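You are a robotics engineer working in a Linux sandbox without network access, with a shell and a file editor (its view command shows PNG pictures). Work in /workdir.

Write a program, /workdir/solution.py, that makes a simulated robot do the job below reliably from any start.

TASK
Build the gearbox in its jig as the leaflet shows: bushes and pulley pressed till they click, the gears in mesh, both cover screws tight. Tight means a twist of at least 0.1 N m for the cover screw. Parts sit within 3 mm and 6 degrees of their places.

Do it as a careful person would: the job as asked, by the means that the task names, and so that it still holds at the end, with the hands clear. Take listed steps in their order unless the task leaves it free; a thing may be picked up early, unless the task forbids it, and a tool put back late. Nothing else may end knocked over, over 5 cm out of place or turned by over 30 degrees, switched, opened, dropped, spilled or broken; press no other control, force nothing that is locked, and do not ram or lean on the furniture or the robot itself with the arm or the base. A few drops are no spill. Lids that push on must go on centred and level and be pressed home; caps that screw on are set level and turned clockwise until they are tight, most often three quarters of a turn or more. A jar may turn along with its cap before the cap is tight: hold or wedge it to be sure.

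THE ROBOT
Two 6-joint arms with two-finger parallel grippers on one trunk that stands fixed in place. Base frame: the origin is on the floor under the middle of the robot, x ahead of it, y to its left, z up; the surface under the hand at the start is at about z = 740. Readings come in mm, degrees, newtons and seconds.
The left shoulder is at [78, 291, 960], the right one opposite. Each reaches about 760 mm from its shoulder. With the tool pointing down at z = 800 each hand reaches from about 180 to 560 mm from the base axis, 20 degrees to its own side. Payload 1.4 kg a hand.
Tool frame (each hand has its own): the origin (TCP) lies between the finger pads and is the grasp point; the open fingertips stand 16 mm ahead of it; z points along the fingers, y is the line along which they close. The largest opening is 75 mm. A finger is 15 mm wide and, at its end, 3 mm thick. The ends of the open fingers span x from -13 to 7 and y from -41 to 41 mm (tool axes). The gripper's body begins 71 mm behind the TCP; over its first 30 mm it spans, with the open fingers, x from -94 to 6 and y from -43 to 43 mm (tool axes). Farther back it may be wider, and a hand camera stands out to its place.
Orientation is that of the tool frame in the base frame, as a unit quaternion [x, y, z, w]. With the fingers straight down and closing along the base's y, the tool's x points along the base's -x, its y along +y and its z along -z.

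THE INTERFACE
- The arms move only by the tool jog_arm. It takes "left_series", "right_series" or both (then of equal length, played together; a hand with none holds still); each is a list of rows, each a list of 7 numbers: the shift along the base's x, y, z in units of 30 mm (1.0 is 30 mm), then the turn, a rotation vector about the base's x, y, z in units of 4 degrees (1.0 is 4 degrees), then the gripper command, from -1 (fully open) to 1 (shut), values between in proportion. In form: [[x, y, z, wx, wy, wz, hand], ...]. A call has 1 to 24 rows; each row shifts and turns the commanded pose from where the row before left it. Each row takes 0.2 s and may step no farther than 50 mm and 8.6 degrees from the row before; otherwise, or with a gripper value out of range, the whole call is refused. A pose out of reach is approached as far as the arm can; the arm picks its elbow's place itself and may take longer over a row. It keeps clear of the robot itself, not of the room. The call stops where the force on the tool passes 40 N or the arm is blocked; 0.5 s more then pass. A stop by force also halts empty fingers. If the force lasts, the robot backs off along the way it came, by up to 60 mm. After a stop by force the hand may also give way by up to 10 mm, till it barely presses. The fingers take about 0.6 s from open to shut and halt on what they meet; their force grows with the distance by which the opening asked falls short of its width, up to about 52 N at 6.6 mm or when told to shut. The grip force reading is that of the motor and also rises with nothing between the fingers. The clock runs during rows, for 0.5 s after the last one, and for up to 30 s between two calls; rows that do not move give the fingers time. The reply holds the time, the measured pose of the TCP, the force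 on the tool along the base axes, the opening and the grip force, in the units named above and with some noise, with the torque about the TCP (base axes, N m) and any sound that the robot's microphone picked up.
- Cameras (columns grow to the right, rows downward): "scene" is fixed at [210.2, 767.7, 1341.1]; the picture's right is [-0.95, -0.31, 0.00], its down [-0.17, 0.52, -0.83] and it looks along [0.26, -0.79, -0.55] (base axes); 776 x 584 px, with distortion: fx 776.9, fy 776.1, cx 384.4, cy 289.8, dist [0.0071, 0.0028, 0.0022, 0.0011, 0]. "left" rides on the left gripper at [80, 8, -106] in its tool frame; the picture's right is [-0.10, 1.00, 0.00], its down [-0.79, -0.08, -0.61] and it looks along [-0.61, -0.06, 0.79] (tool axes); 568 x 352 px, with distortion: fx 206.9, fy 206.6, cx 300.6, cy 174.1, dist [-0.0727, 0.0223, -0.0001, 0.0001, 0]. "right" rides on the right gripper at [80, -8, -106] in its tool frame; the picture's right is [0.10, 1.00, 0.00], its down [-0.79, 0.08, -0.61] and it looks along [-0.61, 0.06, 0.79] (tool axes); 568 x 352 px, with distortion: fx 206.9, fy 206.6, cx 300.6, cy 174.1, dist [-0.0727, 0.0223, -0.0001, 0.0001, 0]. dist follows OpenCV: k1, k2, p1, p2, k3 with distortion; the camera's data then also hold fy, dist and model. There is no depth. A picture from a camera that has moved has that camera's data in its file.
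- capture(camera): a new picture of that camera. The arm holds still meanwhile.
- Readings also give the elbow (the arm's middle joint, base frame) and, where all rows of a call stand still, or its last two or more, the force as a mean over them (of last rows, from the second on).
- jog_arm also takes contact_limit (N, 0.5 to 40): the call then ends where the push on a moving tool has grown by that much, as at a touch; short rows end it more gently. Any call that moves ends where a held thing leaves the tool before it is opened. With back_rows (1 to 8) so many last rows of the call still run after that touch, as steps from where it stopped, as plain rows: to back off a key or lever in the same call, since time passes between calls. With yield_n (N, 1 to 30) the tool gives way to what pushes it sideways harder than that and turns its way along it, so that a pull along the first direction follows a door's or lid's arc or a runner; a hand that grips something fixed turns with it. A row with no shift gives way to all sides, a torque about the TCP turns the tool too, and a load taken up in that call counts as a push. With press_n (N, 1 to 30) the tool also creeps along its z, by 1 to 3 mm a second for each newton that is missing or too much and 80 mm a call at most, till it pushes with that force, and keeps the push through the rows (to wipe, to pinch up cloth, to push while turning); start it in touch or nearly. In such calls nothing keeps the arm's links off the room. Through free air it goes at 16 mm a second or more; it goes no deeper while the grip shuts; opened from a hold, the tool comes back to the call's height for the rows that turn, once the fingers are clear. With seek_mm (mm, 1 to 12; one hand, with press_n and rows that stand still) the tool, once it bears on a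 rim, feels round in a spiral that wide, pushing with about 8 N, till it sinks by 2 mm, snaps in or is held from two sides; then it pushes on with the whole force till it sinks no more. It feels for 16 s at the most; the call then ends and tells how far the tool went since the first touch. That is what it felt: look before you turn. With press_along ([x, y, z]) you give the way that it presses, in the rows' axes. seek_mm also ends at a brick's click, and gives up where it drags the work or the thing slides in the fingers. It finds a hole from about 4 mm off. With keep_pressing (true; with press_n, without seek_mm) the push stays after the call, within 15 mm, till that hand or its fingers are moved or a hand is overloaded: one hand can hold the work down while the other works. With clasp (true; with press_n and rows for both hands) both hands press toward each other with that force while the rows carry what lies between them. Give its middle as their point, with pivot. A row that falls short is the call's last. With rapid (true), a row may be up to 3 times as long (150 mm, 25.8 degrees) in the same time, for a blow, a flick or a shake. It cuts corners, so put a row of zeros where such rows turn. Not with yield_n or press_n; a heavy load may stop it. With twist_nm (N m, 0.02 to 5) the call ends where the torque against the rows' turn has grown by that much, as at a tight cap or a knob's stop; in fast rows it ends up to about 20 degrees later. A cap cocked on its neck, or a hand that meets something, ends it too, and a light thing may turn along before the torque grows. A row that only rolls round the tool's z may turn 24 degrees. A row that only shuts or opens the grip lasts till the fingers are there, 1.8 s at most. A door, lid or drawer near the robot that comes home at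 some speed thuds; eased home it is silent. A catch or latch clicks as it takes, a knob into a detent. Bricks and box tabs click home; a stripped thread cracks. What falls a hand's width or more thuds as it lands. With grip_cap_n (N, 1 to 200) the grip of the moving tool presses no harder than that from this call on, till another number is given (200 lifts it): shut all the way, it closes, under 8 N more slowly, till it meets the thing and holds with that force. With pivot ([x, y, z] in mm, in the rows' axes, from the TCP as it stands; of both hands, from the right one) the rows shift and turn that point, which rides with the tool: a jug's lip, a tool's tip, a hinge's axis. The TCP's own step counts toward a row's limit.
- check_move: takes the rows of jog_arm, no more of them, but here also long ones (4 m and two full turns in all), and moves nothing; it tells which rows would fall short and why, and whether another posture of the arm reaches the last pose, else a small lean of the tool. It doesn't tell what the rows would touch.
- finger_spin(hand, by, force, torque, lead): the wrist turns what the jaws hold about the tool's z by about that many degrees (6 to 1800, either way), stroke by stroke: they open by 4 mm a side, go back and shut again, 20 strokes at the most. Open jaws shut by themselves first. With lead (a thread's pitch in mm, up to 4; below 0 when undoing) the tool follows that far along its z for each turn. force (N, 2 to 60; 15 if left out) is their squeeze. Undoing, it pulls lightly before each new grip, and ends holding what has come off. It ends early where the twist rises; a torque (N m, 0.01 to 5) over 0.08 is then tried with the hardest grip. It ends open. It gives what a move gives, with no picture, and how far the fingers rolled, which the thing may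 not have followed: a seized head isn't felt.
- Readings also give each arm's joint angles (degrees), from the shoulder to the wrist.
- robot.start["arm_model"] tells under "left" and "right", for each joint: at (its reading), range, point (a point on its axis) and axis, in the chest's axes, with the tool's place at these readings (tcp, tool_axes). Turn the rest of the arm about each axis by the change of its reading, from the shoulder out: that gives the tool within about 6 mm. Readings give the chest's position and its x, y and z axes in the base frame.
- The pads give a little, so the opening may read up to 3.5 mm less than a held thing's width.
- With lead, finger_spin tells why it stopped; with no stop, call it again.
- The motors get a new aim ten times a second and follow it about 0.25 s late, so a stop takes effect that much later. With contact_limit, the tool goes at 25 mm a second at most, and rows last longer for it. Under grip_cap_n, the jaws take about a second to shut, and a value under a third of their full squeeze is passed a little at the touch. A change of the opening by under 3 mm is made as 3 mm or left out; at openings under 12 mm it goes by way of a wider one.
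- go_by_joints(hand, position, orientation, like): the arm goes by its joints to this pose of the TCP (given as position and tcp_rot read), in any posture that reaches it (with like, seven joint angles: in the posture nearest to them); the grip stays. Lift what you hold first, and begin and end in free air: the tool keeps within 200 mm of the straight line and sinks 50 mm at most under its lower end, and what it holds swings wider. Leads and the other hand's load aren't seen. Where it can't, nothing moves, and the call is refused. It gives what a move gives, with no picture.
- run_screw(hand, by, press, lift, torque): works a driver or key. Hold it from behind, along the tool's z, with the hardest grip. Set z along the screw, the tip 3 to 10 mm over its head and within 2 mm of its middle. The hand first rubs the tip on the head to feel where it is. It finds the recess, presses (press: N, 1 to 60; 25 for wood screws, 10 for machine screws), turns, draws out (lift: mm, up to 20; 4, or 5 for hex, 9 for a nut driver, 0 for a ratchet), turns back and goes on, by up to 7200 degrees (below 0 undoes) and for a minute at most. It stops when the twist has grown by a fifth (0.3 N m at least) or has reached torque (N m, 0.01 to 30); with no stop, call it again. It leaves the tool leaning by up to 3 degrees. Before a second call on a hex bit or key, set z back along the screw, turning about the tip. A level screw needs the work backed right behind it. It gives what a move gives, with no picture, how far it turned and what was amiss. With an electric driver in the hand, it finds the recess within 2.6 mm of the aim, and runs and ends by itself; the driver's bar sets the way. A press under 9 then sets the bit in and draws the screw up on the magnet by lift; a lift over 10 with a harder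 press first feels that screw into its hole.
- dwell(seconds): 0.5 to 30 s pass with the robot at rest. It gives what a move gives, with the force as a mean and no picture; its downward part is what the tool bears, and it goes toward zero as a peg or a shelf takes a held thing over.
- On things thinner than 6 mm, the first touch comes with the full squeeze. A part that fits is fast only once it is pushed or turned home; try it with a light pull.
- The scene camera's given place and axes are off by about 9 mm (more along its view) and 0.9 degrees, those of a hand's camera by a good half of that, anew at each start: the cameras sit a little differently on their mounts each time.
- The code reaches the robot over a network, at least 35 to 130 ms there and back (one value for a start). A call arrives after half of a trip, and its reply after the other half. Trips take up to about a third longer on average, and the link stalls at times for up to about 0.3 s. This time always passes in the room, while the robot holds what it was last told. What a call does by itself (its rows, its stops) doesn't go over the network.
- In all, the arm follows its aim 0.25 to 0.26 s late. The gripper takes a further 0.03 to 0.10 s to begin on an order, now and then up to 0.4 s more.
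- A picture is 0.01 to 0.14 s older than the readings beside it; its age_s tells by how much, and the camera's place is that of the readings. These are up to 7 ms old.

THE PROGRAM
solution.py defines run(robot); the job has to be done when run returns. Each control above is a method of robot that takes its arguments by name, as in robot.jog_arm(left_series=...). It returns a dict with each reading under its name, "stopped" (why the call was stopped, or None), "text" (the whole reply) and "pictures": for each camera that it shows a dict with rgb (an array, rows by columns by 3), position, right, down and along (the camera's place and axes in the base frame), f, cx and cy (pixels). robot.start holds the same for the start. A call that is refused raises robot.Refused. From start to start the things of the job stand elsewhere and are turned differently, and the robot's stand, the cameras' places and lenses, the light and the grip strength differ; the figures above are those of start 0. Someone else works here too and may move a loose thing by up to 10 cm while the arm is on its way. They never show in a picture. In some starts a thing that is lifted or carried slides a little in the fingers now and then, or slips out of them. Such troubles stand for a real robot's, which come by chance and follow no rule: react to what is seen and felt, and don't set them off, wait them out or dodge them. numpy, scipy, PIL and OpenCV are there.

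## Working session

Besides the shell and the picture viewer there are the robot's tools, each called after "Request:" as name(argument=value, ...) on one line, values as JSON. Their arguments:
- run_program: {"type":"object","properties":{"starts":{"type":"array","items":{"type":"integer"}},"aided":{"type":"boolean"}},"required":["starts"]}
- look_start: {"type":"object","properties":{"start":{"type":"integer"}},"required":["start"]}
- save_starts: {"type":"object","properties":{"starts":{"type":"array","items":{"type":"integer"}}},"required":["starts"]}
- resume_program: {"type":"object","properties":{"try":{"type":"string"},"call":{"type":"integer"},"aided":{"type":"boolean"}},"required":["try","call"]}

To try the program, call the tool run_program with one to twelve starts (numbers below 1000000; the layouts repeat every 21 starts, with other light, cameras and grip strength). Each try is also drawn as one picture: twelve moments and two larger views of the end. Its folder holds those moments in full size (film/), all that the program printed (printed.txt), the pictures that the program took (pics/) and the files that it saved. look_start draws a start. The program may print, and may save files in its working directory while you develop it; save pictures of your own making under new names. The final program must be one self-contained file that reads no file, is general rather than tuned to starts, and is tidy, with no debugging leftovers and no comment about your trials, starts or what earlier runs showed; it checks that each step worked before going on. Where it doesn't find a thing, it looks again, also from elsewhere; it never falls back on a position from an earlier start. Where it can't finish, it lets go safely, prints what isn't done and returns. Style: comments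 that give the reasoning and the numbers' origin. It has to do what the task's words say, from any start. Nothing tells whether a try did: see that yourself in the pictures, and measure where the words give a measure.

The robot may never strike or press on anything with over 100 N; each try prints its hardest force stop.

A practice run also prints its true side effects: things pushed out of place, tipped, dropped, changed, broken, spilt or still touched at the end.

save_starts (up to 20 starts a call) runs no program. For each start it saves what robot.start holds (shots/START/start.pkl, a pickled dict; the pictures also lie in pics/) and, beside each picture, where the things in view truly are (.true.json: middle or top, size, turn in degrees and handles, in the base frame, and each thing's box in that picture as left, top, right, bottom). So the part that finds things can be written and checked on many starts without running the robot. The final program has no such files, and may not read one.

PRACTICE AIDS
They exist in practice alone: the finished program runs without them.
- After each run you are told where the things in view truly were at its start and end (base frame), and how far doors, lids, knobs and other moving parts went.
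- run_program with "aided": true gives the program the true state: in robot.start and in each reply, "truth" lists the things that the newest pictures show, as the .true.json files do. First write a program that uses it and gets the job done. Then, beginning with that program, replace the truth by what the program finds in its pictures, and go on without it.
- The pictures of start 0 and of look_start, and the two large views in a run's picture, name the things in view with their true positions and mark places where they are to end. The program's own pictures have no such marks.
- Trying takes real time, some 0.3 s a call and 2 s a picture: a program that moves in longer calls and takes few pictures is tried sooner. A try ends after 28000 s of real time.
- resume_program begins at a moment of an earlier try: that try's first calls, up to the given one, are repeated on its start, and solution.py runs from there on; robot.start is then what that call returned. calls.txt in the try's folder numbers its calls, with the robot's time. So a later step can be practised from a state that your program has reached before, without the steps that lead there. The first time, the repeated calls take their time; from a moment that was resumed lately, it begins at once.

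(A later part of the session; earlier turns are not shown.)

```bash
cd /workdir; cat aid.py ex9.py ex10.py ex13.py
```

```text
from devlib import *
from h_cell import *
np.set_printoptions(linewidth=200,suppress=True,precision=2)
def log(*a):
    with open('log.txt','a') as f: print(*a,file=f)
class Spy:
    """keeps the latest truth, and every picture with readings"""
    def __init__(s,robot): s.r=robot;s.start=robot.start;s.Refused=robot.Refused;s.truth=robot.start.get('truth');s.n=0
    def __getattr__(s,name):
        def f(**k):
            r=getattr(s.r,name)(**k);s.n+=1
            if r.get('truth'): s.truth=r['truth']
            s.last=r
            if name!='capture' and any(sounds(r)): log('  !!',name,s.n,*sounds(r))
            return r
        return f
def setup(robot):
    robot=Spy(robot);c=Cell(robot);c.parts=true_things(robot.start['truth'])
    c.jig=[p for p in c.parts if p.name=='stepped shaft'][0].at[:2]+[160,200];c.fixtures=fixtures(c.jig)
    for p in c.parts: p.sure=p.name not in('case','cover','screw','black shaft')
    return c
def cam_pose(side,eye,yaw,pitch):
    R=tool_axes(yaw,pitch);return pose(np.array(eye)-R@camera_mount(side)[:3,3],R)
def calibrate(c,a,keep=None):
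    sg=1 if a.side=='left' else -1;rng=np.random.default_rng(2);n=0
    for dy,pitch,d,rel in[(40,-10,230,0),(60,25,220,-50),(0,25,200,50),(20,0,170,-100),(0,40,180,0),(-40,-20,170,40),(0,10,150,0)]:
        tgt=np.array([c.jig[0]-20,c.jig[1]+dy*sg,750]);yaw=heading(tgt-BASES[a.side])+rel*sg
        for dp in(0,8,16,24,32):
            R=tool_axes(yaw,pitch+dp);T=pose(tgt-R@(camera_mount(a.side)[:3,3]+d*unit(np.array([-.25,0,1]))),R)
            if a.calibration.joints_for(T)[1]>3 and c.clearance(a,T,75,c.things)>22 and c.route(a,T,75) is not None: break
        else: log('skip',rel);continue
        c.travel(a,T,(75,0)[n%2]);n+=1;t=time.process_time();v=c.look(a);log(a.side,'cal',pitch+dp,v.matched,v.surprise,c.sight_fingers(a,v),'%.2f'%(time.process_time()-t))
        if keep is not None: keep.append(dict(side=a.side,pic=c.robot.last['pictures'][a.side],T=v.T,opening=a.opening,mount=a.calibration.mount))
    log(a.calibration.values)

def save(c,name):
    r=c.robot;c.robot=None
    for a in c.arms.values(): a.robot=None
    pickle.dump((c,r.truth),open(f'state_{name}.pkl','wb'));c.robot=r
    for a in c.arms.values(): a.robot=r
    log('STATE',name,'call',r.n+getattr(c,'n0',0));c.calls=r.n+getattr(c,'n0',0)
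    open(f'state_{name}.n','w').write(str(c.calls))
def restore(robot,path):
    c,truth=pickle.load(open(path,'rb'));c.robot=Spy(robot);c.robot.truth=truth;c.n0=int(open(path.replace('.pkl','.n')).read())
    for a in c.arms.values(): a.robot=c.robot
    return c
NAME={v:k for k,v in KIND.items()}
def truth_of(c,p):
    ts=[t for t in c.robot.truth if t['name']==NAME.get(p.name,p.name)]
    if not ts: return None
    m=apply(p.T,p.middle);t=min(ts,key=lambda t:norm(np.array(t['centre'])-m))
    return 'true %s tilt %s yaw %s | est %s lean %.1f'%(t['centre'],t.get('tilt'),t.get('yaw'),m.round(1),lean(p.T))
from j_hands import *
def load(robot,path,fresh=False):
    c=restore(robot,path);c.__class__=Hands;Hands.tell=staticmethod(log)
    for a in c.arms.values():
        if not hasattr(a.calibration,'load'): a.carry(None)
        if not hasattr(a,'heard'): a.heard=[];a.adrift=False
    c.fixtures=fixtures(c.jig);c.skins={}
    for p in c.parts:
        q=Part(p.name,p.T);q.sure=p.sure;p.__dict__.update(q.__dict__)
    if fresh:
        c.parts=true_things(pickle.load(open('/workdir/shots/0/truth.pkl','rb')))
        for p in c.parts: p.sure=p.name not in('case','cover','screw','black shaft')
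    return c
def part(c,name,n=0): return [p for p in c.parts if p.name==name][n]
def shot(c,arm,name=''):
    v=c.look(arm);K=pickle.load(open('log.pkl','rb')) if os.path.exists('log.pkl') else []
    K.append(dict(name=name,pic=c.robot.last['pictures'][arm.side],side=arm.side,T=v.T,opening=arm.opening,mount=arm.calibration.mount,parts=[(p.name,p.T.copy()) for p in c.parts]));pickle.dump(K,open('log.pkl','wb'));return v
import os

def sounds(r): return [l for l in r['text'].split('\n') if not l.startswith(('left_','right_','left ','right ','chest','time','stops so'))],r['stopped']

from pl2 import desc
class Moved(Exception): pass
def fetch(c,p,G,rise,out=20):
    for k in range(4):
        a,b,fin=Planner(c,p).first_leg(G,rise,out);log('=====',p.name,desc(a),desc(b),fin);arm=a.arm
        o=c.arms[OTHER[arm.side]]
        if abs(o.at[1])<300: c.park(o)
        c.travel(arm,shifted(a.T,a.rise*UP),a.opening);c.look(arm,[p])
        ts=[np.array(t['centre']) for t in c.robot.truth if t['name']==NAME.get(p.name,p.name)]
        ts=[t for t in ts if not any(q is not p and norm(apply(q.T,q.middle)-t)<5 for q in c.parts)]
        t=min(ts,key=lambda t:norm(t-p.at));d=(t-apply(p.T,p.middle))*[1,1,0]
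        if norm(d)>4: log('MOVED',d);p.T=shifted(p.T,d);p.sightings=[];continue
        c.take(p,a);log(truth_of(c,p))
        c.travel(arm,shifted(b.part_T@inverse(arm.held_at),b.rise*UP));c.check_hold(arm,c.look(arm))
        if fin: return arm,b.part_T
        c.hover(arm,b.part_T,4);c.lower(arm,b.part_T,-1.5);leave(c,arm,p,b.part_T,15)
def leave(c,arm,p,goal,rise):
    if arm.held: c.let_go(arm)
    p.T=goal;arm.line(shifted(arm.T,rise*UP),30,learn=.3);log('drift',getattr(arm,'drifted',None),arm.droop);v=shot(c,arm,p.name);log(truth_of(c,p));p.sure='shaft' not in p.name and p.name!='screw'
def orient(c,p,views):
    m=apply(p.T,p.middle);best=None
    for yaw in range(0,360,10):
        p.T=lying(*(m-16.7*circle(np.radians(yaw)))[:2],yaw);s=0
        for v in views:
            e=Edges(v,[p],c.scene(v),1.5)
            if len(e): s+=max(e.agreement(e.pixels+d).sum() for d in itertools.product((-1,0,1),repeat=2))
        if best is None or s>best[0]: best=s,p.T,yaw
    p.T=best[1];log('orient',best[0],best[2],c.locate(p,views[-1],2.5)[1],heading(p.T[:,2]))
from aid import *
def run(robot):
    c=load(robot,'/workdir/runs/016_start0/state_case.pkl')
    case=part(c,'case');case.T=upright(*c.jig,750,90)
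    for n,y in((1,31.5),(0,0),(2,-31.5)):
        p=part(c,'bush',n);arm,G=fetch(c,p,upright(c.jig[0],c.jig[1]+y,752),25);arm.heard=[]
        g=c.thread(arm,G,6);log(c.lower(arm,g,0));c.let_go(arm);p.T=G;arm.line(shifted(arm.T,10*UP),30,learn=.3)
        log(c.press_home(arm,G[:3,3]+15*UP));leave(c,arm,p,G,10)
    save(c,'bushes')
    for name,y in(('stepped shaft',31.5),('short shaft',0),('black shaft',-31.5)):
        p=part(c,name);arm,G=fetch(c,p,upright(c.jig[0],c.jig[1]+y,752),30,25)
        g=c.thread(arm,G,14);log(c.lower(arm,g,-3),arm.force);leave(c,arm,p,G,30)
    save(c,'shafts')
    for name,y,z,mouth in(('cream gear',0,766,32),('pinion',31.5,766,46)):
        p=part(c,name);arm,G=fetch(c,p,upright(c.jig[0],c.jig[1]+y,z),mouth+8)
        g=c.thread(arm,G,mouth);log(c.lower(arm,g,-3),arm.force);shot(c,arm,'down');log(truth_of(c,p))
        c.goal=G;c.arm=arm.side
        if name=='pinion': save(c,'pinion')
        leave(c,arm,p,G,45)
from aid import *
def run(robot):
    c=load(robot,'/workdir/runs/020_start0/state_pinion.pkl');arm=c.arms[c.arm];G=c.goal;p=arm.held
    for k in range(4):
        c.lower(arm,G,13,20);G=G@upright(0,0,0,7.5);c.lower(arm,G,12)
        log('twist',k,c.lower(arm,G,-3),arm.force);shot(c,arm,'down');log(truth_of(c,p),truth_of(c,part(c,'cream gear')))
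        for w in(6,-6,14,-14,0):
            if arm.held.at[2]-G[2,3]<2: break
            log('  wiggle',w,c.lower(arm,G@upright(0,0,0,w),-3),arm.force)
    leave(c,arm,p,G,45)
    p=part(c,'spacer');arm,G=fetch(c,p,upright(c.jig[0],c.jig[1]-31.5,774),52)
    g=c.thread(arm,G,44);log(c.lower(arm,g,0),arm.force);shot(c,arm,'down');log(truth_of(c,p));leave(c,arm,p,shifted(G,-8*UP),45)
    p=part(c,'blue gear');arm,G=fetch(c,p,upright(c.jig[0],c.jig[1]-31.5,775),50)
    g=c.thread(arm,G,43);log(c.lower(arm,g,-3),arm.force);shot(c,arm,'down');log(truth_of(c,p))
    for w in(3,-3,7,-7,0):
        if arm.held.at[2]-G[2,3]<2: break
        log('  wiggle',w,c.lower(arm,G@upright(0,0,0,w),-3),arm.force)
    leave(c,arm,p,G,45)
    save(c,'gears')
    p=part(c,'cover');arm,G=fetch(c,p,upright(*c.jig,776,90),50);shot(c,arm,'over');log(truth_of(c,p))
    c.goal=G;c.arm=arm.side;save(c,'cover_over')
    c.hover(arm,G,28);shot(c,arm,'hover');log(truth_of(c,p))
    for h in(18,10,4,-3):
        log(c.lower(arm,G,h),arm.force);shot(c,arm,'h%d'%h);log(truth_of(c,p))
    leave(c,arm,p,G,45)
    save(c,'cover')
from aid import *
def run(robot):
    c=load(robot,'/workdir/runs/022_start0/state_cover.pkl');part(c,'cover').sure=False
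    p=part(c,'screw',0);p.sightings=[]
    arm,G=fetch(c,p,upright(c.jig[0],c.jig[1]+65,786),22);log(truth_of(c,p))
    g=c.thread(arm,G,13,2);log(c.lower(arm,g,0),arm.force)
    leave(c,arm,p,shifted(G,-10*UP),20);log(truth_of(c,part(c,'cover')))
    S=p.at*[1,1,0];y0=heading(S-BASES[arm.side]);pitch=25
    yaws=np.linspace(y0+60,y0-60,17);at=lambda h,y:tool_over(S+(799+h)*UP,y,pitch)
    c.travel(arm,at(20,yaws[0]),18);shot(c,arm);log(truth_of(c,p));drop=6.2;tests=[.1,.1,.15,.2,.25,.3,.4,.5,.7,.15,.2];fails=0
    for k in range(34):
        h=max(drop-1,.3)
        arm.line(at(h+2,yaws[0]),20,learn=.3);arm.settle(at(h+1.5,yaws[0]),1,1.5,2);arm.line(at(h,yaws[0]),8);miss=step_between(at(h,yaws[0]),arm.T)[:3]
        if drop<2: arm.push(-1.5*UP,rows=2)
        miss2=step_between(at(h,yaws[0]),arm.T)[:3]
        arm.jog([],0,rest=5,grip_cap_n=200);o=arm.opening;g=arm.reply['left_grasp_force'];y=arm.T.copy();tw=tests[0]
        r=arm.follow([arm.calibration.joints_for(at(h-(1 if k<3 else .3),y))[0] for y in yaws],twist_nm=tw);e=step_between(at(h,yaws[-1]),arm.T);t1=arm.torque.copy();f=arm.force.copy()
        done=-step_between(y,arm.T)[5];drop=max(0,drop-done/360)
        if r['stopped'] and drop<1 or k>24: tests.pop(0)
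        arm.jog([],18,rest=3)
        tr=''
        if k%4==0 or k>14: shot(c,arm,str(k));tr=truth_of(c,p).split('|')[0]
        log(k,tw,miss,miss2,o,g,e,t1[2],f,'%.0f %.1f'%(done,drop),tr)
        if not tests: break
        now=yaws[0]-done
        arm.line(shifted(arm.T,3*UP),20)
        arm.follow([arm.calibration.joints_for(at(h+3.5,y))[0] for y in np.linspace(now,yaws[0],int(abs(done)/7.5)+2)],learn=.2)
    arm.line(shifted(arm.T,20*UP));shot(c,arm);log(truth_of(c,p),truth_of(c,part(c,'cover')))
```

```bash
cd /workdir; cat devlib.py fake.py pl1.py pl2.py show.py; ls runs | tail -8; ls runs/020_start0; head -c 3000 runs/020_start0/log.txt
```

```text
import sys,pickle,time; sys.path.insert(0,'/workdir/src')
from b_kin import *
from f_world import *
KIND={'gearbox case':'case','gearbox cover':'cover','flanged bush':'bush','cream double gear':'cream gear','brass pinion':'pinion','gear spacer':'spacer','cover screw':'screw','red pulley':'pulley'}
def true_things(truth):
    out=[]
    for t in truth:
        k=KIND.get(t['name'],t['name'])
        if k not in SHAPES: continue
        th=Part(k,None); c=np.array(t['centre'],float)
        if k=='screw':
            th.T=lying(*(c-16.7*circle(np.radians(t['yaw']+180)))[:2],t['yaw']+180)
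        else: th.T=upright(c[0],c[1],t['foot_top_z'][0],t['yaw'])
        if not any(o.name==k and norm(o.at-th.at)<3 for o in out): out.append(th)
    return out
def layout(s):
    import json
    T=[]
    for c in('scene','left','right'): T+=json.load(open(f'/workdir/shots/{s%21}/pics/000_{c}.true.json'))['things']
    parts=true_things(T); st=[p for p in parts if p.name=='stepped shaft'][0]
    return st.at[:2]+[160,200],parts
"""kinematics-only stand-in for the robot, to catch bugs before a run"""
from aid import *
from kin0 import load
class Fake:
    class Refused(Exception): pass
    def __init__(s,n):
        import json
        s.start=load(n);T=[]
        for c in('scene','left','right'): T+=json.load(open(f'/workdir/shots/{n}/pics/000_{c}.true.json'))['things']
        s.start['truth']=T;s.r=dict(s.start);s.r['stopped']=None;s.r['text']=''
    def jog_arm(s,**k):
        for side in SIDES:
            for row in k.get(side+'_series',[]):
                T=nudged(pose(s.r[side+'_position'],Rotation.from_quat(s.r[side+'_tcp_rot']).as_matrix()),np.array(row[:6])*[30,30,30,4,4,4])
                s.r[side+'_position']=T[:3,3];s.r[side+'_tcp_rot']=Rotation.from_matrix(T[:3,:3]).as_quat();s.r[side+'_opening']=37.5*(1-row[6])
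        return dict(s.r)
    def capture(s,camera):
        p=dict(s.start['pictures'][camera]);p['rgb']=p['rgb']*0+80;return dict(pictures={camera:p})
if __name__=='__main__':
    import importlib,os;m=importlib.import_module(sys.argv[1]);os.makedirs('/tmp/f',exist_ok=True);f=Fake(int(sys.argv[2]));os.chdir('/tmp/f');open('log.txt','w');m.run(f)
from fake import *
from i_plan import *
from pl2 import desc
SEQ=[('case',0,10,20,20),('bush',31.5,12,20,25),('bush',0,12,20,25),('bush',-31.5,12,20,25),('stepped shaft',31.5,12,25,30),('short shaft',0,12,25,30),('black shaft',-31.5,12,25,30),
('cream gear',0,26,20,40),('pinion',31.5,26,20,52),('spacer',-31.5,34,20,50),('blue gear',-31.5,35,20,50),('cover',0,36,20,30),('screw',65,46,20,20),('screw',-65,46,20,20),('pulley',31.5,60,20,20)]
def pit(T):
    yaw=heading(np.cross(T[:3,1],UP));return round(np.degrees(np.arctan2(T[:3,2]@circle(np.radians(yaw)),-T[2,2])))
for s in map(int,sys.argv[1:]):
    c=setup(Fake(s));done=[];out=[];t=time.process_time()
    for name,y,z,r0,r1 in SEQ:
        ps=[p for p in c.parts if p.name==name and p not in done]
        if not ps: out.append(name+' MISSING');continue
        p=ps[0];G=upright(c.jig[0],c.jig[1]+y,740+z,90);o=name[:3];t1=time.process_time()
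        for k in range(3):
            a,b,fin=Planner(c,p).first_leg(G,r1,r0)
            o+=' NONE@%d,%d'%tuple(p.at[:2]) if a is None else ' %s%d:%.0f'%(a.arm.side[0].upper(),pit(a.T),a.cost+b.cost+a.grip.cost)
            if fin: break
            p.T=b.part_T
        t1=time.process_time()-t1
        out.append(o+('(%ds)'%t1 if t1>8 else ''))
        p.T=G;done.append(p)
    print(s,c.jig,'|'.join(out),'%.0fs'%(time.process_time()-t),flush=True)
import sys;sys.path.insert(0,'/workdir/src')
from i_plan import *
def desc(st):
    T=st.T;yaw=heading(np.cross(T[:3,1],UP));p=np.degrees(np.arctan2(T[:3,2]@circle(np.radians(yaw)),-T[2,2]))
    return '%s y%d p%d at%s room%.1f least%.1f'%(st.arm.side[0],yaw,round(p),T[:3,3].round(),st.room,st.least)
if __name__=='__main__':
  from fake import *
  for s in (2,7,14,20,9):
    c=setup(Fake(s));p=[p for p in c.parts if p.name=='cover'][0];c.parts=[p,Part('case',upright(*c.jig,750,90))];G=upright(*c.jig,776,90)
    cost,a,b=carry_plan(c,p,likenesses('cover',p.T),likenesses('cover',G),(20,30))
    print(s,c.jig,p.at,heading(p.T[:,0]).round(),cost,desc(a),desc(b))
"""show.py RUN i,j,k [zoom w] : shots with the model's outline"""
from views import *
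import glob
def overlay(d,jig,w=200,s=3.2,centre=None,lines=True,gamma=.65):
    v=mk(d);parts=[Part(n,T) for n,T in d['parts']];fx=list(fixtures(jig).values())
    tool=v.T@inverse(d.get('mount',camera_mount(d['side'])))
    c=v.project(apply(tool,(0,0,14)) if centre is None else centre)[0]
    im,off=zoom(v,c,w,w*.7,s,gamma)
    if lines:
        e=Edges(v,parts+fx[1:4],parts+fx+[Thing('h',hand_solids(d['side'],d['opening'],False),tool)],2.5)
        for p in (e.pixels-off+.5)*s-.5: cv2.circle(im,tuple(np.rint(p*16).astype(int)),14,(0,255,255),-1,16,4)
    cv2.putText(im,d.get('name',''),(5,18),0,.6,(255,255,255),2)
    return im
if __name__=='__main__':
    f=glob.glob(f'runs/{sys.argv[1]}*/log.pkl')[0];K=pickle.load(open(f,'rb'));jig=layout(int(f.split('start')[1].split('/')[0]))[0]
    w=float(sys.argv[3]) if len(sys.argv)>3 else 200;idx=range(len(K)) if sys.argv[2]=='all' else eval('['+sys.argv[2]+']')
    cols=int(sys.argv[5]) if len(sys.argv)>5 else 2
    mont([overlay(K[i],jig,w,1300/cols/w,lines=len(sys.argv)<5 or sys.argv[4]=='1') for i in idx],'v/a.png',cols)
019_start0
020_start0
021_start0
022_start0
023_start0
024_start0
025_start0
026_start0
calls.txt
film
film.png
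log.pkl
log.txt
pics
printed.txt
solution.py
state_bushes.n
state_bushes.pkl
state_pinion.n
state_pinion.pkl
state_shafts.n
state_shafts.pkl
===== bush l y-7 p20 at[344. 279. 764.] room12.3 least0.4 l y-30 p20 at[538.  73. 776.] room6.3 least0.3 True
locate 355 [ 0.07  0.19 -0.08  0.01 -0.01  0.1 ] 0.8208955223880597 [ 0.75  0.47 -0.   -0.   -0.    0.  ]
locate 332 [-0.02  0.08 -0.06  0.01  0.01  0.01] 0.8489208633093526 [-0.12 -0.05 -0.   -0.   -0.   -0.  ]
at grasp [ 1.11  0.12 -0.13 -0.01 -0.04 -0.11]
opening 13.6 14.1 348 [-0.18 -0.11  0.03 -0.04 -0.   -0.03] [-1.58  0.07  1.09 -0.15 -0.37  0.12]
lifted [-1.41  0.29 -0.1  -0.1   0.07 -0.07] [ 0.14 -0.24 -0.23  0.35 -0.15 -0.09]
in hand bush 0.96 [-0.28  0.02  0.08 -0.01 -0.08  0.  ] cam 360 [-0.22  0.08  0.1  -0.04 -0.02  0.04]
true [349.0, 279.0, 767.0] tilt 0 yaw 52.0 | est [349.2 279.2 767.3] lean 0.2
in hand bush 0.77 [-0.05  0.05 -0.05 -0.03 -0.05  0.01] cam 765 [ 0.51  0.07  0.45 -0.1  -0.06 -0.12]
in hand bush 0.82 [-0.28  0.04  0.07 -0.02 -0.1   0.01] cam 794 [ 0.1   0.18  0.71 -0.03 -0.13 -0.06]
hover [-0.16 -0.6   0.08 -0.11  0.13  0.04]
try 0 [0. 0.] [0.99 0.31 5.28] [-1.16  0.27 -0.21] [ 2.6 -0.3  3.9]
0.2691463281612414
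on top [ 1.06  0.49 -1.76 -0.12 -0.2  -0.15] [ 2.3 -1.7  1. ]
press 22 [-0.96  0.05 -2.54 -0.07  0.63 -0.21] [-5.4  2.6  0.4] []
press 30 [ 0.94  0.37 -1.4  -0.26  0.04 -0.29] [-0.6  0.3 -1.3] []
  !! jog_arm 36 ['heard: snap', 'stopped in row 7 (left hand): the arm was blocked; the commanded pose is now the measured one'] stopped in row 7 (left hand): the arm was blocked; the commanded pose is now the measured one
press 36 [-2.62 -0.26 -5.11 -0.63  0.73 -0.2 ] [-2.6  2.5  1.8] ['snap']
True
drift [-5.88  3.61 -9.41  0.78  2.23  0.14] [ 0.23 -0.23 -0.35  0.51 -0.1  -0.06]
true [540.0, 72.0, 759.0] tilt 0 yaw 28.0 | est [540.   71.5 759. ] lean 0.0
===== bush l y-53 p25 at[336. -65. 764.] room12.4 least0.2 l y-30 p25 at[537.  42. 776.] room6.4 least0.3 True
locate 392 [ 0.32  0.36  0.05 -0.1  -0.02 -0.07] 0.7391304347826086 [ 0.27 -0.22  0.   -0.    0.    0.  ]
locate 347 [ 0.42  0.44 -0.02  0.01 -0.01 -0.07] 0.8309859154929577 [ 0.04  0.03 -0.   -0.   -0.   -0.  ]
at grasp [ 0.14 -0.04  0.37 -0.03 -0.05  0.12]
opening 13.9 14.1 334 [ 0.26  0.1  -0.05 -0.03 -0.01 -0.12] [-0.12  0.18 -0.24 -0.08 -0.02  0.02]
lifted [ 0.94 -0.19  0.24  0.03 -0.02  0.07] [ 0.33 -1.03 -0.34  0.98 -0.03 -0.01]
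in hand bush 0.9 [-0.27  0.06  0.13 -0.02 -0.04  0.01] cam 376 [ 0.21  0.47 -0.12 -0.03 -0.01  0.02]
true [338.0, -68.0, 766.0] tilt 0 yaw -143.0 | est [337.7 -67.9 766.7] lean 0.1
in hand bush 0.73 [-0.18 -0.14  0.1   0.03  0.01 -0.01] cam 781 [ 0.15 -0.23  0.47 -0.06 -0.15 -0.1 ]
in hand bush 0.9 [ 0.04 -0.04 -0.05  0.01 -0.04 -0.01] cam 818 [ 0.24 -0.3   0.7   0.02 -0.09 -0.04]
hover [ 1.07 -0.52 -1.33 -0.11 -0.23 -0.12]
try 0 [0. 0.] [-0.59 -0.03  3.07] [-1.81  0.11 -0.16] [-0.2 -0.1  3. ]
0.7520103058077439
on top [ 0.61 -0.78 -2.08 -0.06 -0.09 -0.25] [-0.2  0.   1.7]
  !! jog_arm 73 ['heard: snap'] None
press 22 [-2.23  0.68 -4.73  0.29  0.32 -0.3 ] [-3.5  2.6  1.2] ['snap']
True
drift [-5.88  3.61 -9.41  0.78  2
```

View /workdir/start0/pics/000_scene.png

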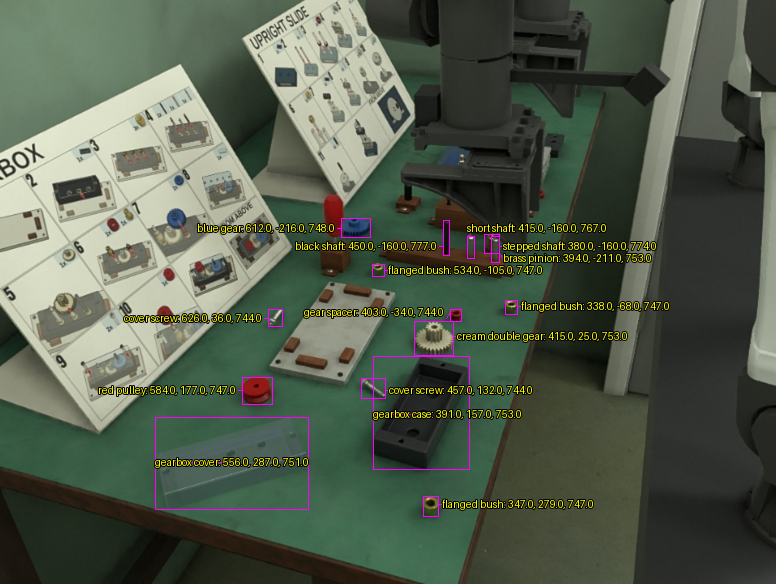

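```bash
cd /workdir; cat ex8.py; echo; grep -h '!!' runs/0*/log.txt | sed 's/jog_arm [0-9]*//' | sort | uniq -c | sort -rn | cut -c1-400; cat runs/015*/log.txt | cut -c1-220 | tail -20; cat runs/016*/log.txt | cut -c1-200 | tail -20; tail -5 runs/015*/calls.txt | cut -c1-300
```

```text
from aid import *
from pl2 import desc
def push(arm,base,F,rows=4):
    T,points,axes=forward(arm.side,arm.joints)
    tau=np.einsum('ij,ij->i',np.cross(arm.held.at-points if arm.held else T[:3,3]-points,F),axes)/1000
    goal=forward(arm.side,base+tau/arm.STIFFNESS)[0];st=step_between(arm.command,goal);c0=arm.command
    return arm.jog([nudged(c0,st*k/rows) for k in range(1,rows+1)],rest=3)
def run(robot):
    c=load(robot,'/workdir/runs/016_start0/state_case.pkl')
    case=part(c,'case');case.T=upright(*c.jig,750,90)
    p=part(c,'bush',1);G=upright(*c.jig,752)
    a,b,fin=Planner(c,p).first_leg(G,25);log(desc(a),desc(b),fin);arm=a.arm
    c.take(p,a);log(truth_of(c,p))
    c.travel(arm,shifted(b.part_T@inverse(arm.held_at),25*UP));c.check_hold(arm,c.look(arm))
    c.hover(arm,b.part_T,8);shot(c,arm,'hover');log(truth_of(c,p),arm.force,arm.droop)
    c.goal=b.part_T;c.arm=arm.side
    save(c,'bush')
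    arm.line(shifted(b.part_T@inverse(arm.held_at),4*UP),8,rest=2);log(step_between(p.T,b.part_T),arm.force);shot(c,arm,'down');log(truth_of(c,p))
    base=joints_for(arm.side,arm.command)[0]
    for F in(2,4,7,10,14,18,22,26,30,0):
        push(arm,base,np.array([0,0,-F]));log('F',F,step_between(p.T,b.part_T),arm.force);v=shot(c,arm,f'F{F}');log(truth_of(c,p));c.check_hold(arm,v)

     57   !!  ['stops so far: 3'] None
      7   !!  ['heard: snap'] None
      3   !!  ['stopped in row 12 (left hand): the held thing left the tool; the commanded pose is now the measured one'] stopped in row 12 (left hand): the held thing left the tool; the commanded pose is now the measured one
      2   !!  ['stops so far: 2'] None
      2   !!  ['stopped in row 14 (left hand): the held thing left the tool; the commanded pose is now the measured one'] stopped in row 14 (left hand): the held thing left the tool; the commanded pose is now the measured one
      2   !!  ['heard: pop'] None
      1   !!  ['stops so far: 3', 'stopped in row 10 (right hand): the arm was blocked (hand on something outside); the commanded pose is now the measured one'] stopped in row 10 (right hand): the arm was blocked (hand on something outside); the commanded pose is now the measured one
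      1   !!  ['stops so far: 2', 'stopped in row 8 (right hand): the arm was blocked (hand on something outside); the commanded pose is now the measured one'] stopped in row 8 (right hand): the arm was blocked (hand on something outside); the commanded pose is now the measured one
      1   !!  ['stops so far: 2', 'stopped in row 10 (left hand): the arm was blocked; the commanded pose is now the measured one'] stopped in row 10 (left hand): the arm was blocked; the commanded pose is now the measured one
      1   !!  ['stops so far: 1'] None
      1   !!  ['stops so far: 1', 'stopped in row 7 (left hand): the arm was blocked; the commanded pose is now the measured one'] stopped in row 7 (left hand): the arm was blocked; the commanded pose is now the measured one
      1   !!  ['stops so far: 1', 'stopped in row 6 (right hand): the arm was blocked (hand on something outside); the commanded pose is now the measured one'] stopped in row 6 (right hand): the arm was blocked (hand on something outside); the commanded pose is now the measured one
      1   !!  ['stopped in row 9 (left hand): the held thing left the tool; the commanded pose is now the measured one'] stopped in row 9 (left hand): the held thing left the tool; the commanded pose is now the measured one
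      1   !!  ['stopped in row 8 (left hand): the force on the tool passed its limit at 40 N (the readings are from after the stop); the commanded pose is now the measured one'] stopped in row 8 (left hand): the force on the tool passed its limit at 40 N (the readings are from after the stop); the commanded pose is now the measured one
      1   !!  ['stopped in row 8 (left hand): the arm was blocked (hand on something outside); the commanded pose is now the measured one'] stopped in row 8 (left hand): the arm was blocked (hand on something outside); the commanded pose is now the measured one
      1   !!  ['stopped in row 6 (left hand): the arm was blocked (hand on something outside); the commanded pose is now the measured one'] stopped in row 6 (left hand): the arm was blocked (hand on something outside); the commanded pose is now the measured one
      1   !!  ['stopped in row 3 (left hand): the held thing left the tool; the commanded pose is now the measured one'] stopped in row 3 (left hand): the held thing left the tool; the commanded pose is now the measured one
      1   !!  ['stopped in row 11 (left hand): the held thing left the tool; the commanded pose is now the measured one'] stopped in row 11 (left hand): the held thing left the tool; the commanded pose is now the measured one
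      1   !!  ['heard: snap', 'stopped in row 7 (left hand): the arm was blocked; the commanded pose is now the measured one'] stopped in row 7 (left hand): the arm was blocked; the commanded pose is now the measured one
true [389.0, 158.0, 753.0] tilt 0 yaw -93.0 | est [541.5  39.8 765.9] lean 0.5
0.028925619834710745 true [389.0, 158.0, 753.0] tilt 0 yaw -93.0 | est [540.2  40.1 763. ] lean 0.0 [ 0.17  0.1   0.   -0.   -0.   -0.38]
STATE case call 49
l y-7 p25 at[344. 279. 764.] room12.5 least0.5 l y-30 p25 at[537.  42. 776.] room6.5 least0.3 True
locate 250 [ 0.37  0.51 -0.3   0.1   0.08  0.23] 0.9393939393939394 [ 1.16  0.25  0.   -0.    0.    0.  ]
locate 237 [ 0.09  0.16  0.01 -0.01 -0.03  0.09] 0.9197080291970803 [-0.02  0.11 -0.   -0.    0.   -0.  ]
at grasp [ 0.27 -0.04  0.25 -0.03 -0.09 -0.05]
opening 13.6 14.4 219 [-0.25 -0.05  0.   -0.03  0.03 -0.02] [-0.51  0.21  0.25  0.   -0.24  0.07]
lifted [-0.91  0.04 -0.05  0.13  0.31  0.05] [-0.16  0.   -0.2   0.13  0.22  0.13]
in hand bush 0.95 [-0.23  0.01  0.12 -0.01 -0.09  0.  ] cam 244 [-0.3  -0.14 -0.04 -0.01  0.05  0.02]
true [348.0, 279.0, 767.0] tilt 0 yaw 52.0 | est [349.  278.9 766.9] lean 0.4
in hand bush 0.89 [-0.05  0.01  0.04 -0.   -0.01  0.  ] cam 536 [ 0.54 -0.34 -0.01 -0.02 -0.11  0.  ]
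in hand bush 0.79 [-0.05 -0.02  0.04  0.   -0.01 -0.  ] cam 553 [ 0.05 -0.85  0.18 -0.02 -0.04 -0.05]
hover [-0.17  0.02 -1.61 -0.01 -0.27 -0.16]
true [540.0, 40.0, 769.0] tilt 0 yaw 30.0 | est [540.3  39.4 768.7] lean 0.2 [-4.9  1.9 -0.4] [-0.16  0.01 -0.47  0.15  0.18  0.1 ]
STATE bush call 69
[ 0.25  0.62 -0.69 -0.1  -0.01  0.12] [-0.9   0.52  0.3 ] ([], None)
true [540.0, 40.0, 760.0] tilt 0 yaw 30.0 | est [540.1  39.5 760. ] lean 0.0
[-0.06  0.39  2.89  0.08  0.18  0.15] [-1.89  1.12  1.39] ([], None)
true [540.0, 40.0, 757.0] tilt 0 yaw 30.0 | est [540.5  39.4 756.4] lean 0.3
true [540.0, 40.0, 764.0] tilt 1 yaw -90.0 | est [540.4  40.  762.5] lean 0.3
0.7971698113207547 true [540.0, 40.0, 763.0] tilt 0 yaw -90.0 | est [540.2  42.3 763. ] lean 0.0 [ 0.24  2.33 -0.    0.   -0.   -0.21]
STATE case call 49
l y-7 p25 at[344. 279. 764.] room12.5 least0.5 l y-30 p25 at[537.  44. 776.] room6.5 least0.3 True
locate 353 [-0.55  0.04 -0.26 -0.04  0.02  0.05] 0.9393939393939394 [ 0.74  0.62 -0.   -0.   -0.    0.  ]
locate 328 [-0.48  0.07 -0.07 -0.03  0.01 -0.01] 0.8978102189781022 [-0.09 -0.14 -0.    0.   -0.   -0.  ]
at grasp [ 1.55 -0.36  0.87 -0.03 -0.32 -0.19]
opening 13.6 14.4 343 [-0.13  0.27  0.01 -0.02 -0.01  0.08] [-1.9  -0.9   0.02  0.15 -0.32  0.11]
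lifted [-1.74  0.6  -0.66  0.1   0.38  0.02] [-0.07 -0.11 -0.15  0.31  0.04 -0.02]
in hand bush 0.95 [-0.25  0.18  0.11 -0.02 -0.03  0.01] cam 372 [-0.39  0.24 -0.07  0.06  0.01  0.  ]
true [349.0, 280.0, 767.0] tilt 2 yaw 53.0 | est [349.5 280.2 767.6] lean 0.4
in hand bush 0.77 [-0.03  0.16  0.11 -0.03  0.01  0.01] cam 612 [ 0.73 -0.31  0.33 -0.   -0.17  0.01]
in hand bush 0.87 [-0.07  0.06 -0.06 -0.01 -0.03  0.01] cam 645 [ 0.52  0.2   0.35  0.06 -0.09 -0.04]
hover [ 0.42 -0.32  0.46 -0.06 -0.11 -0.03]
true [540.0, 42.0, 767.0] tilt 1 yaw 31.0 | est [540.1  42.  767. ] lean 0.1 [ 1.6 -0.8  0.3] [ 0.02 -0.44  0.2  -0.08  0.07 -0.  ]
STATE bush call 71
[ 0.08 -0.31 -4.66  0.06  0.04 -0.2 ] [ 0.74 -0.7   2.93] ([], None)
true [540.0, 43.0, 765.0] tilt 1 yaw 31.0 | est [540.3  42.3 764.5] lean 0.2
[ 0.15  0.32 -4.21  0.12  0.25  0.06] [-1.36  0.9   4.18] ([], None)
true [540.0, 43.0, 765.0] tilt 1 yaw 31.0 | est [540.4  42.2 764.4] lean 0.4
69 106.4 s capture
70 109.0 s jog_arm
71 109.0 s capture
72 111.2 s jog_arm
73 111.3 s capture
```

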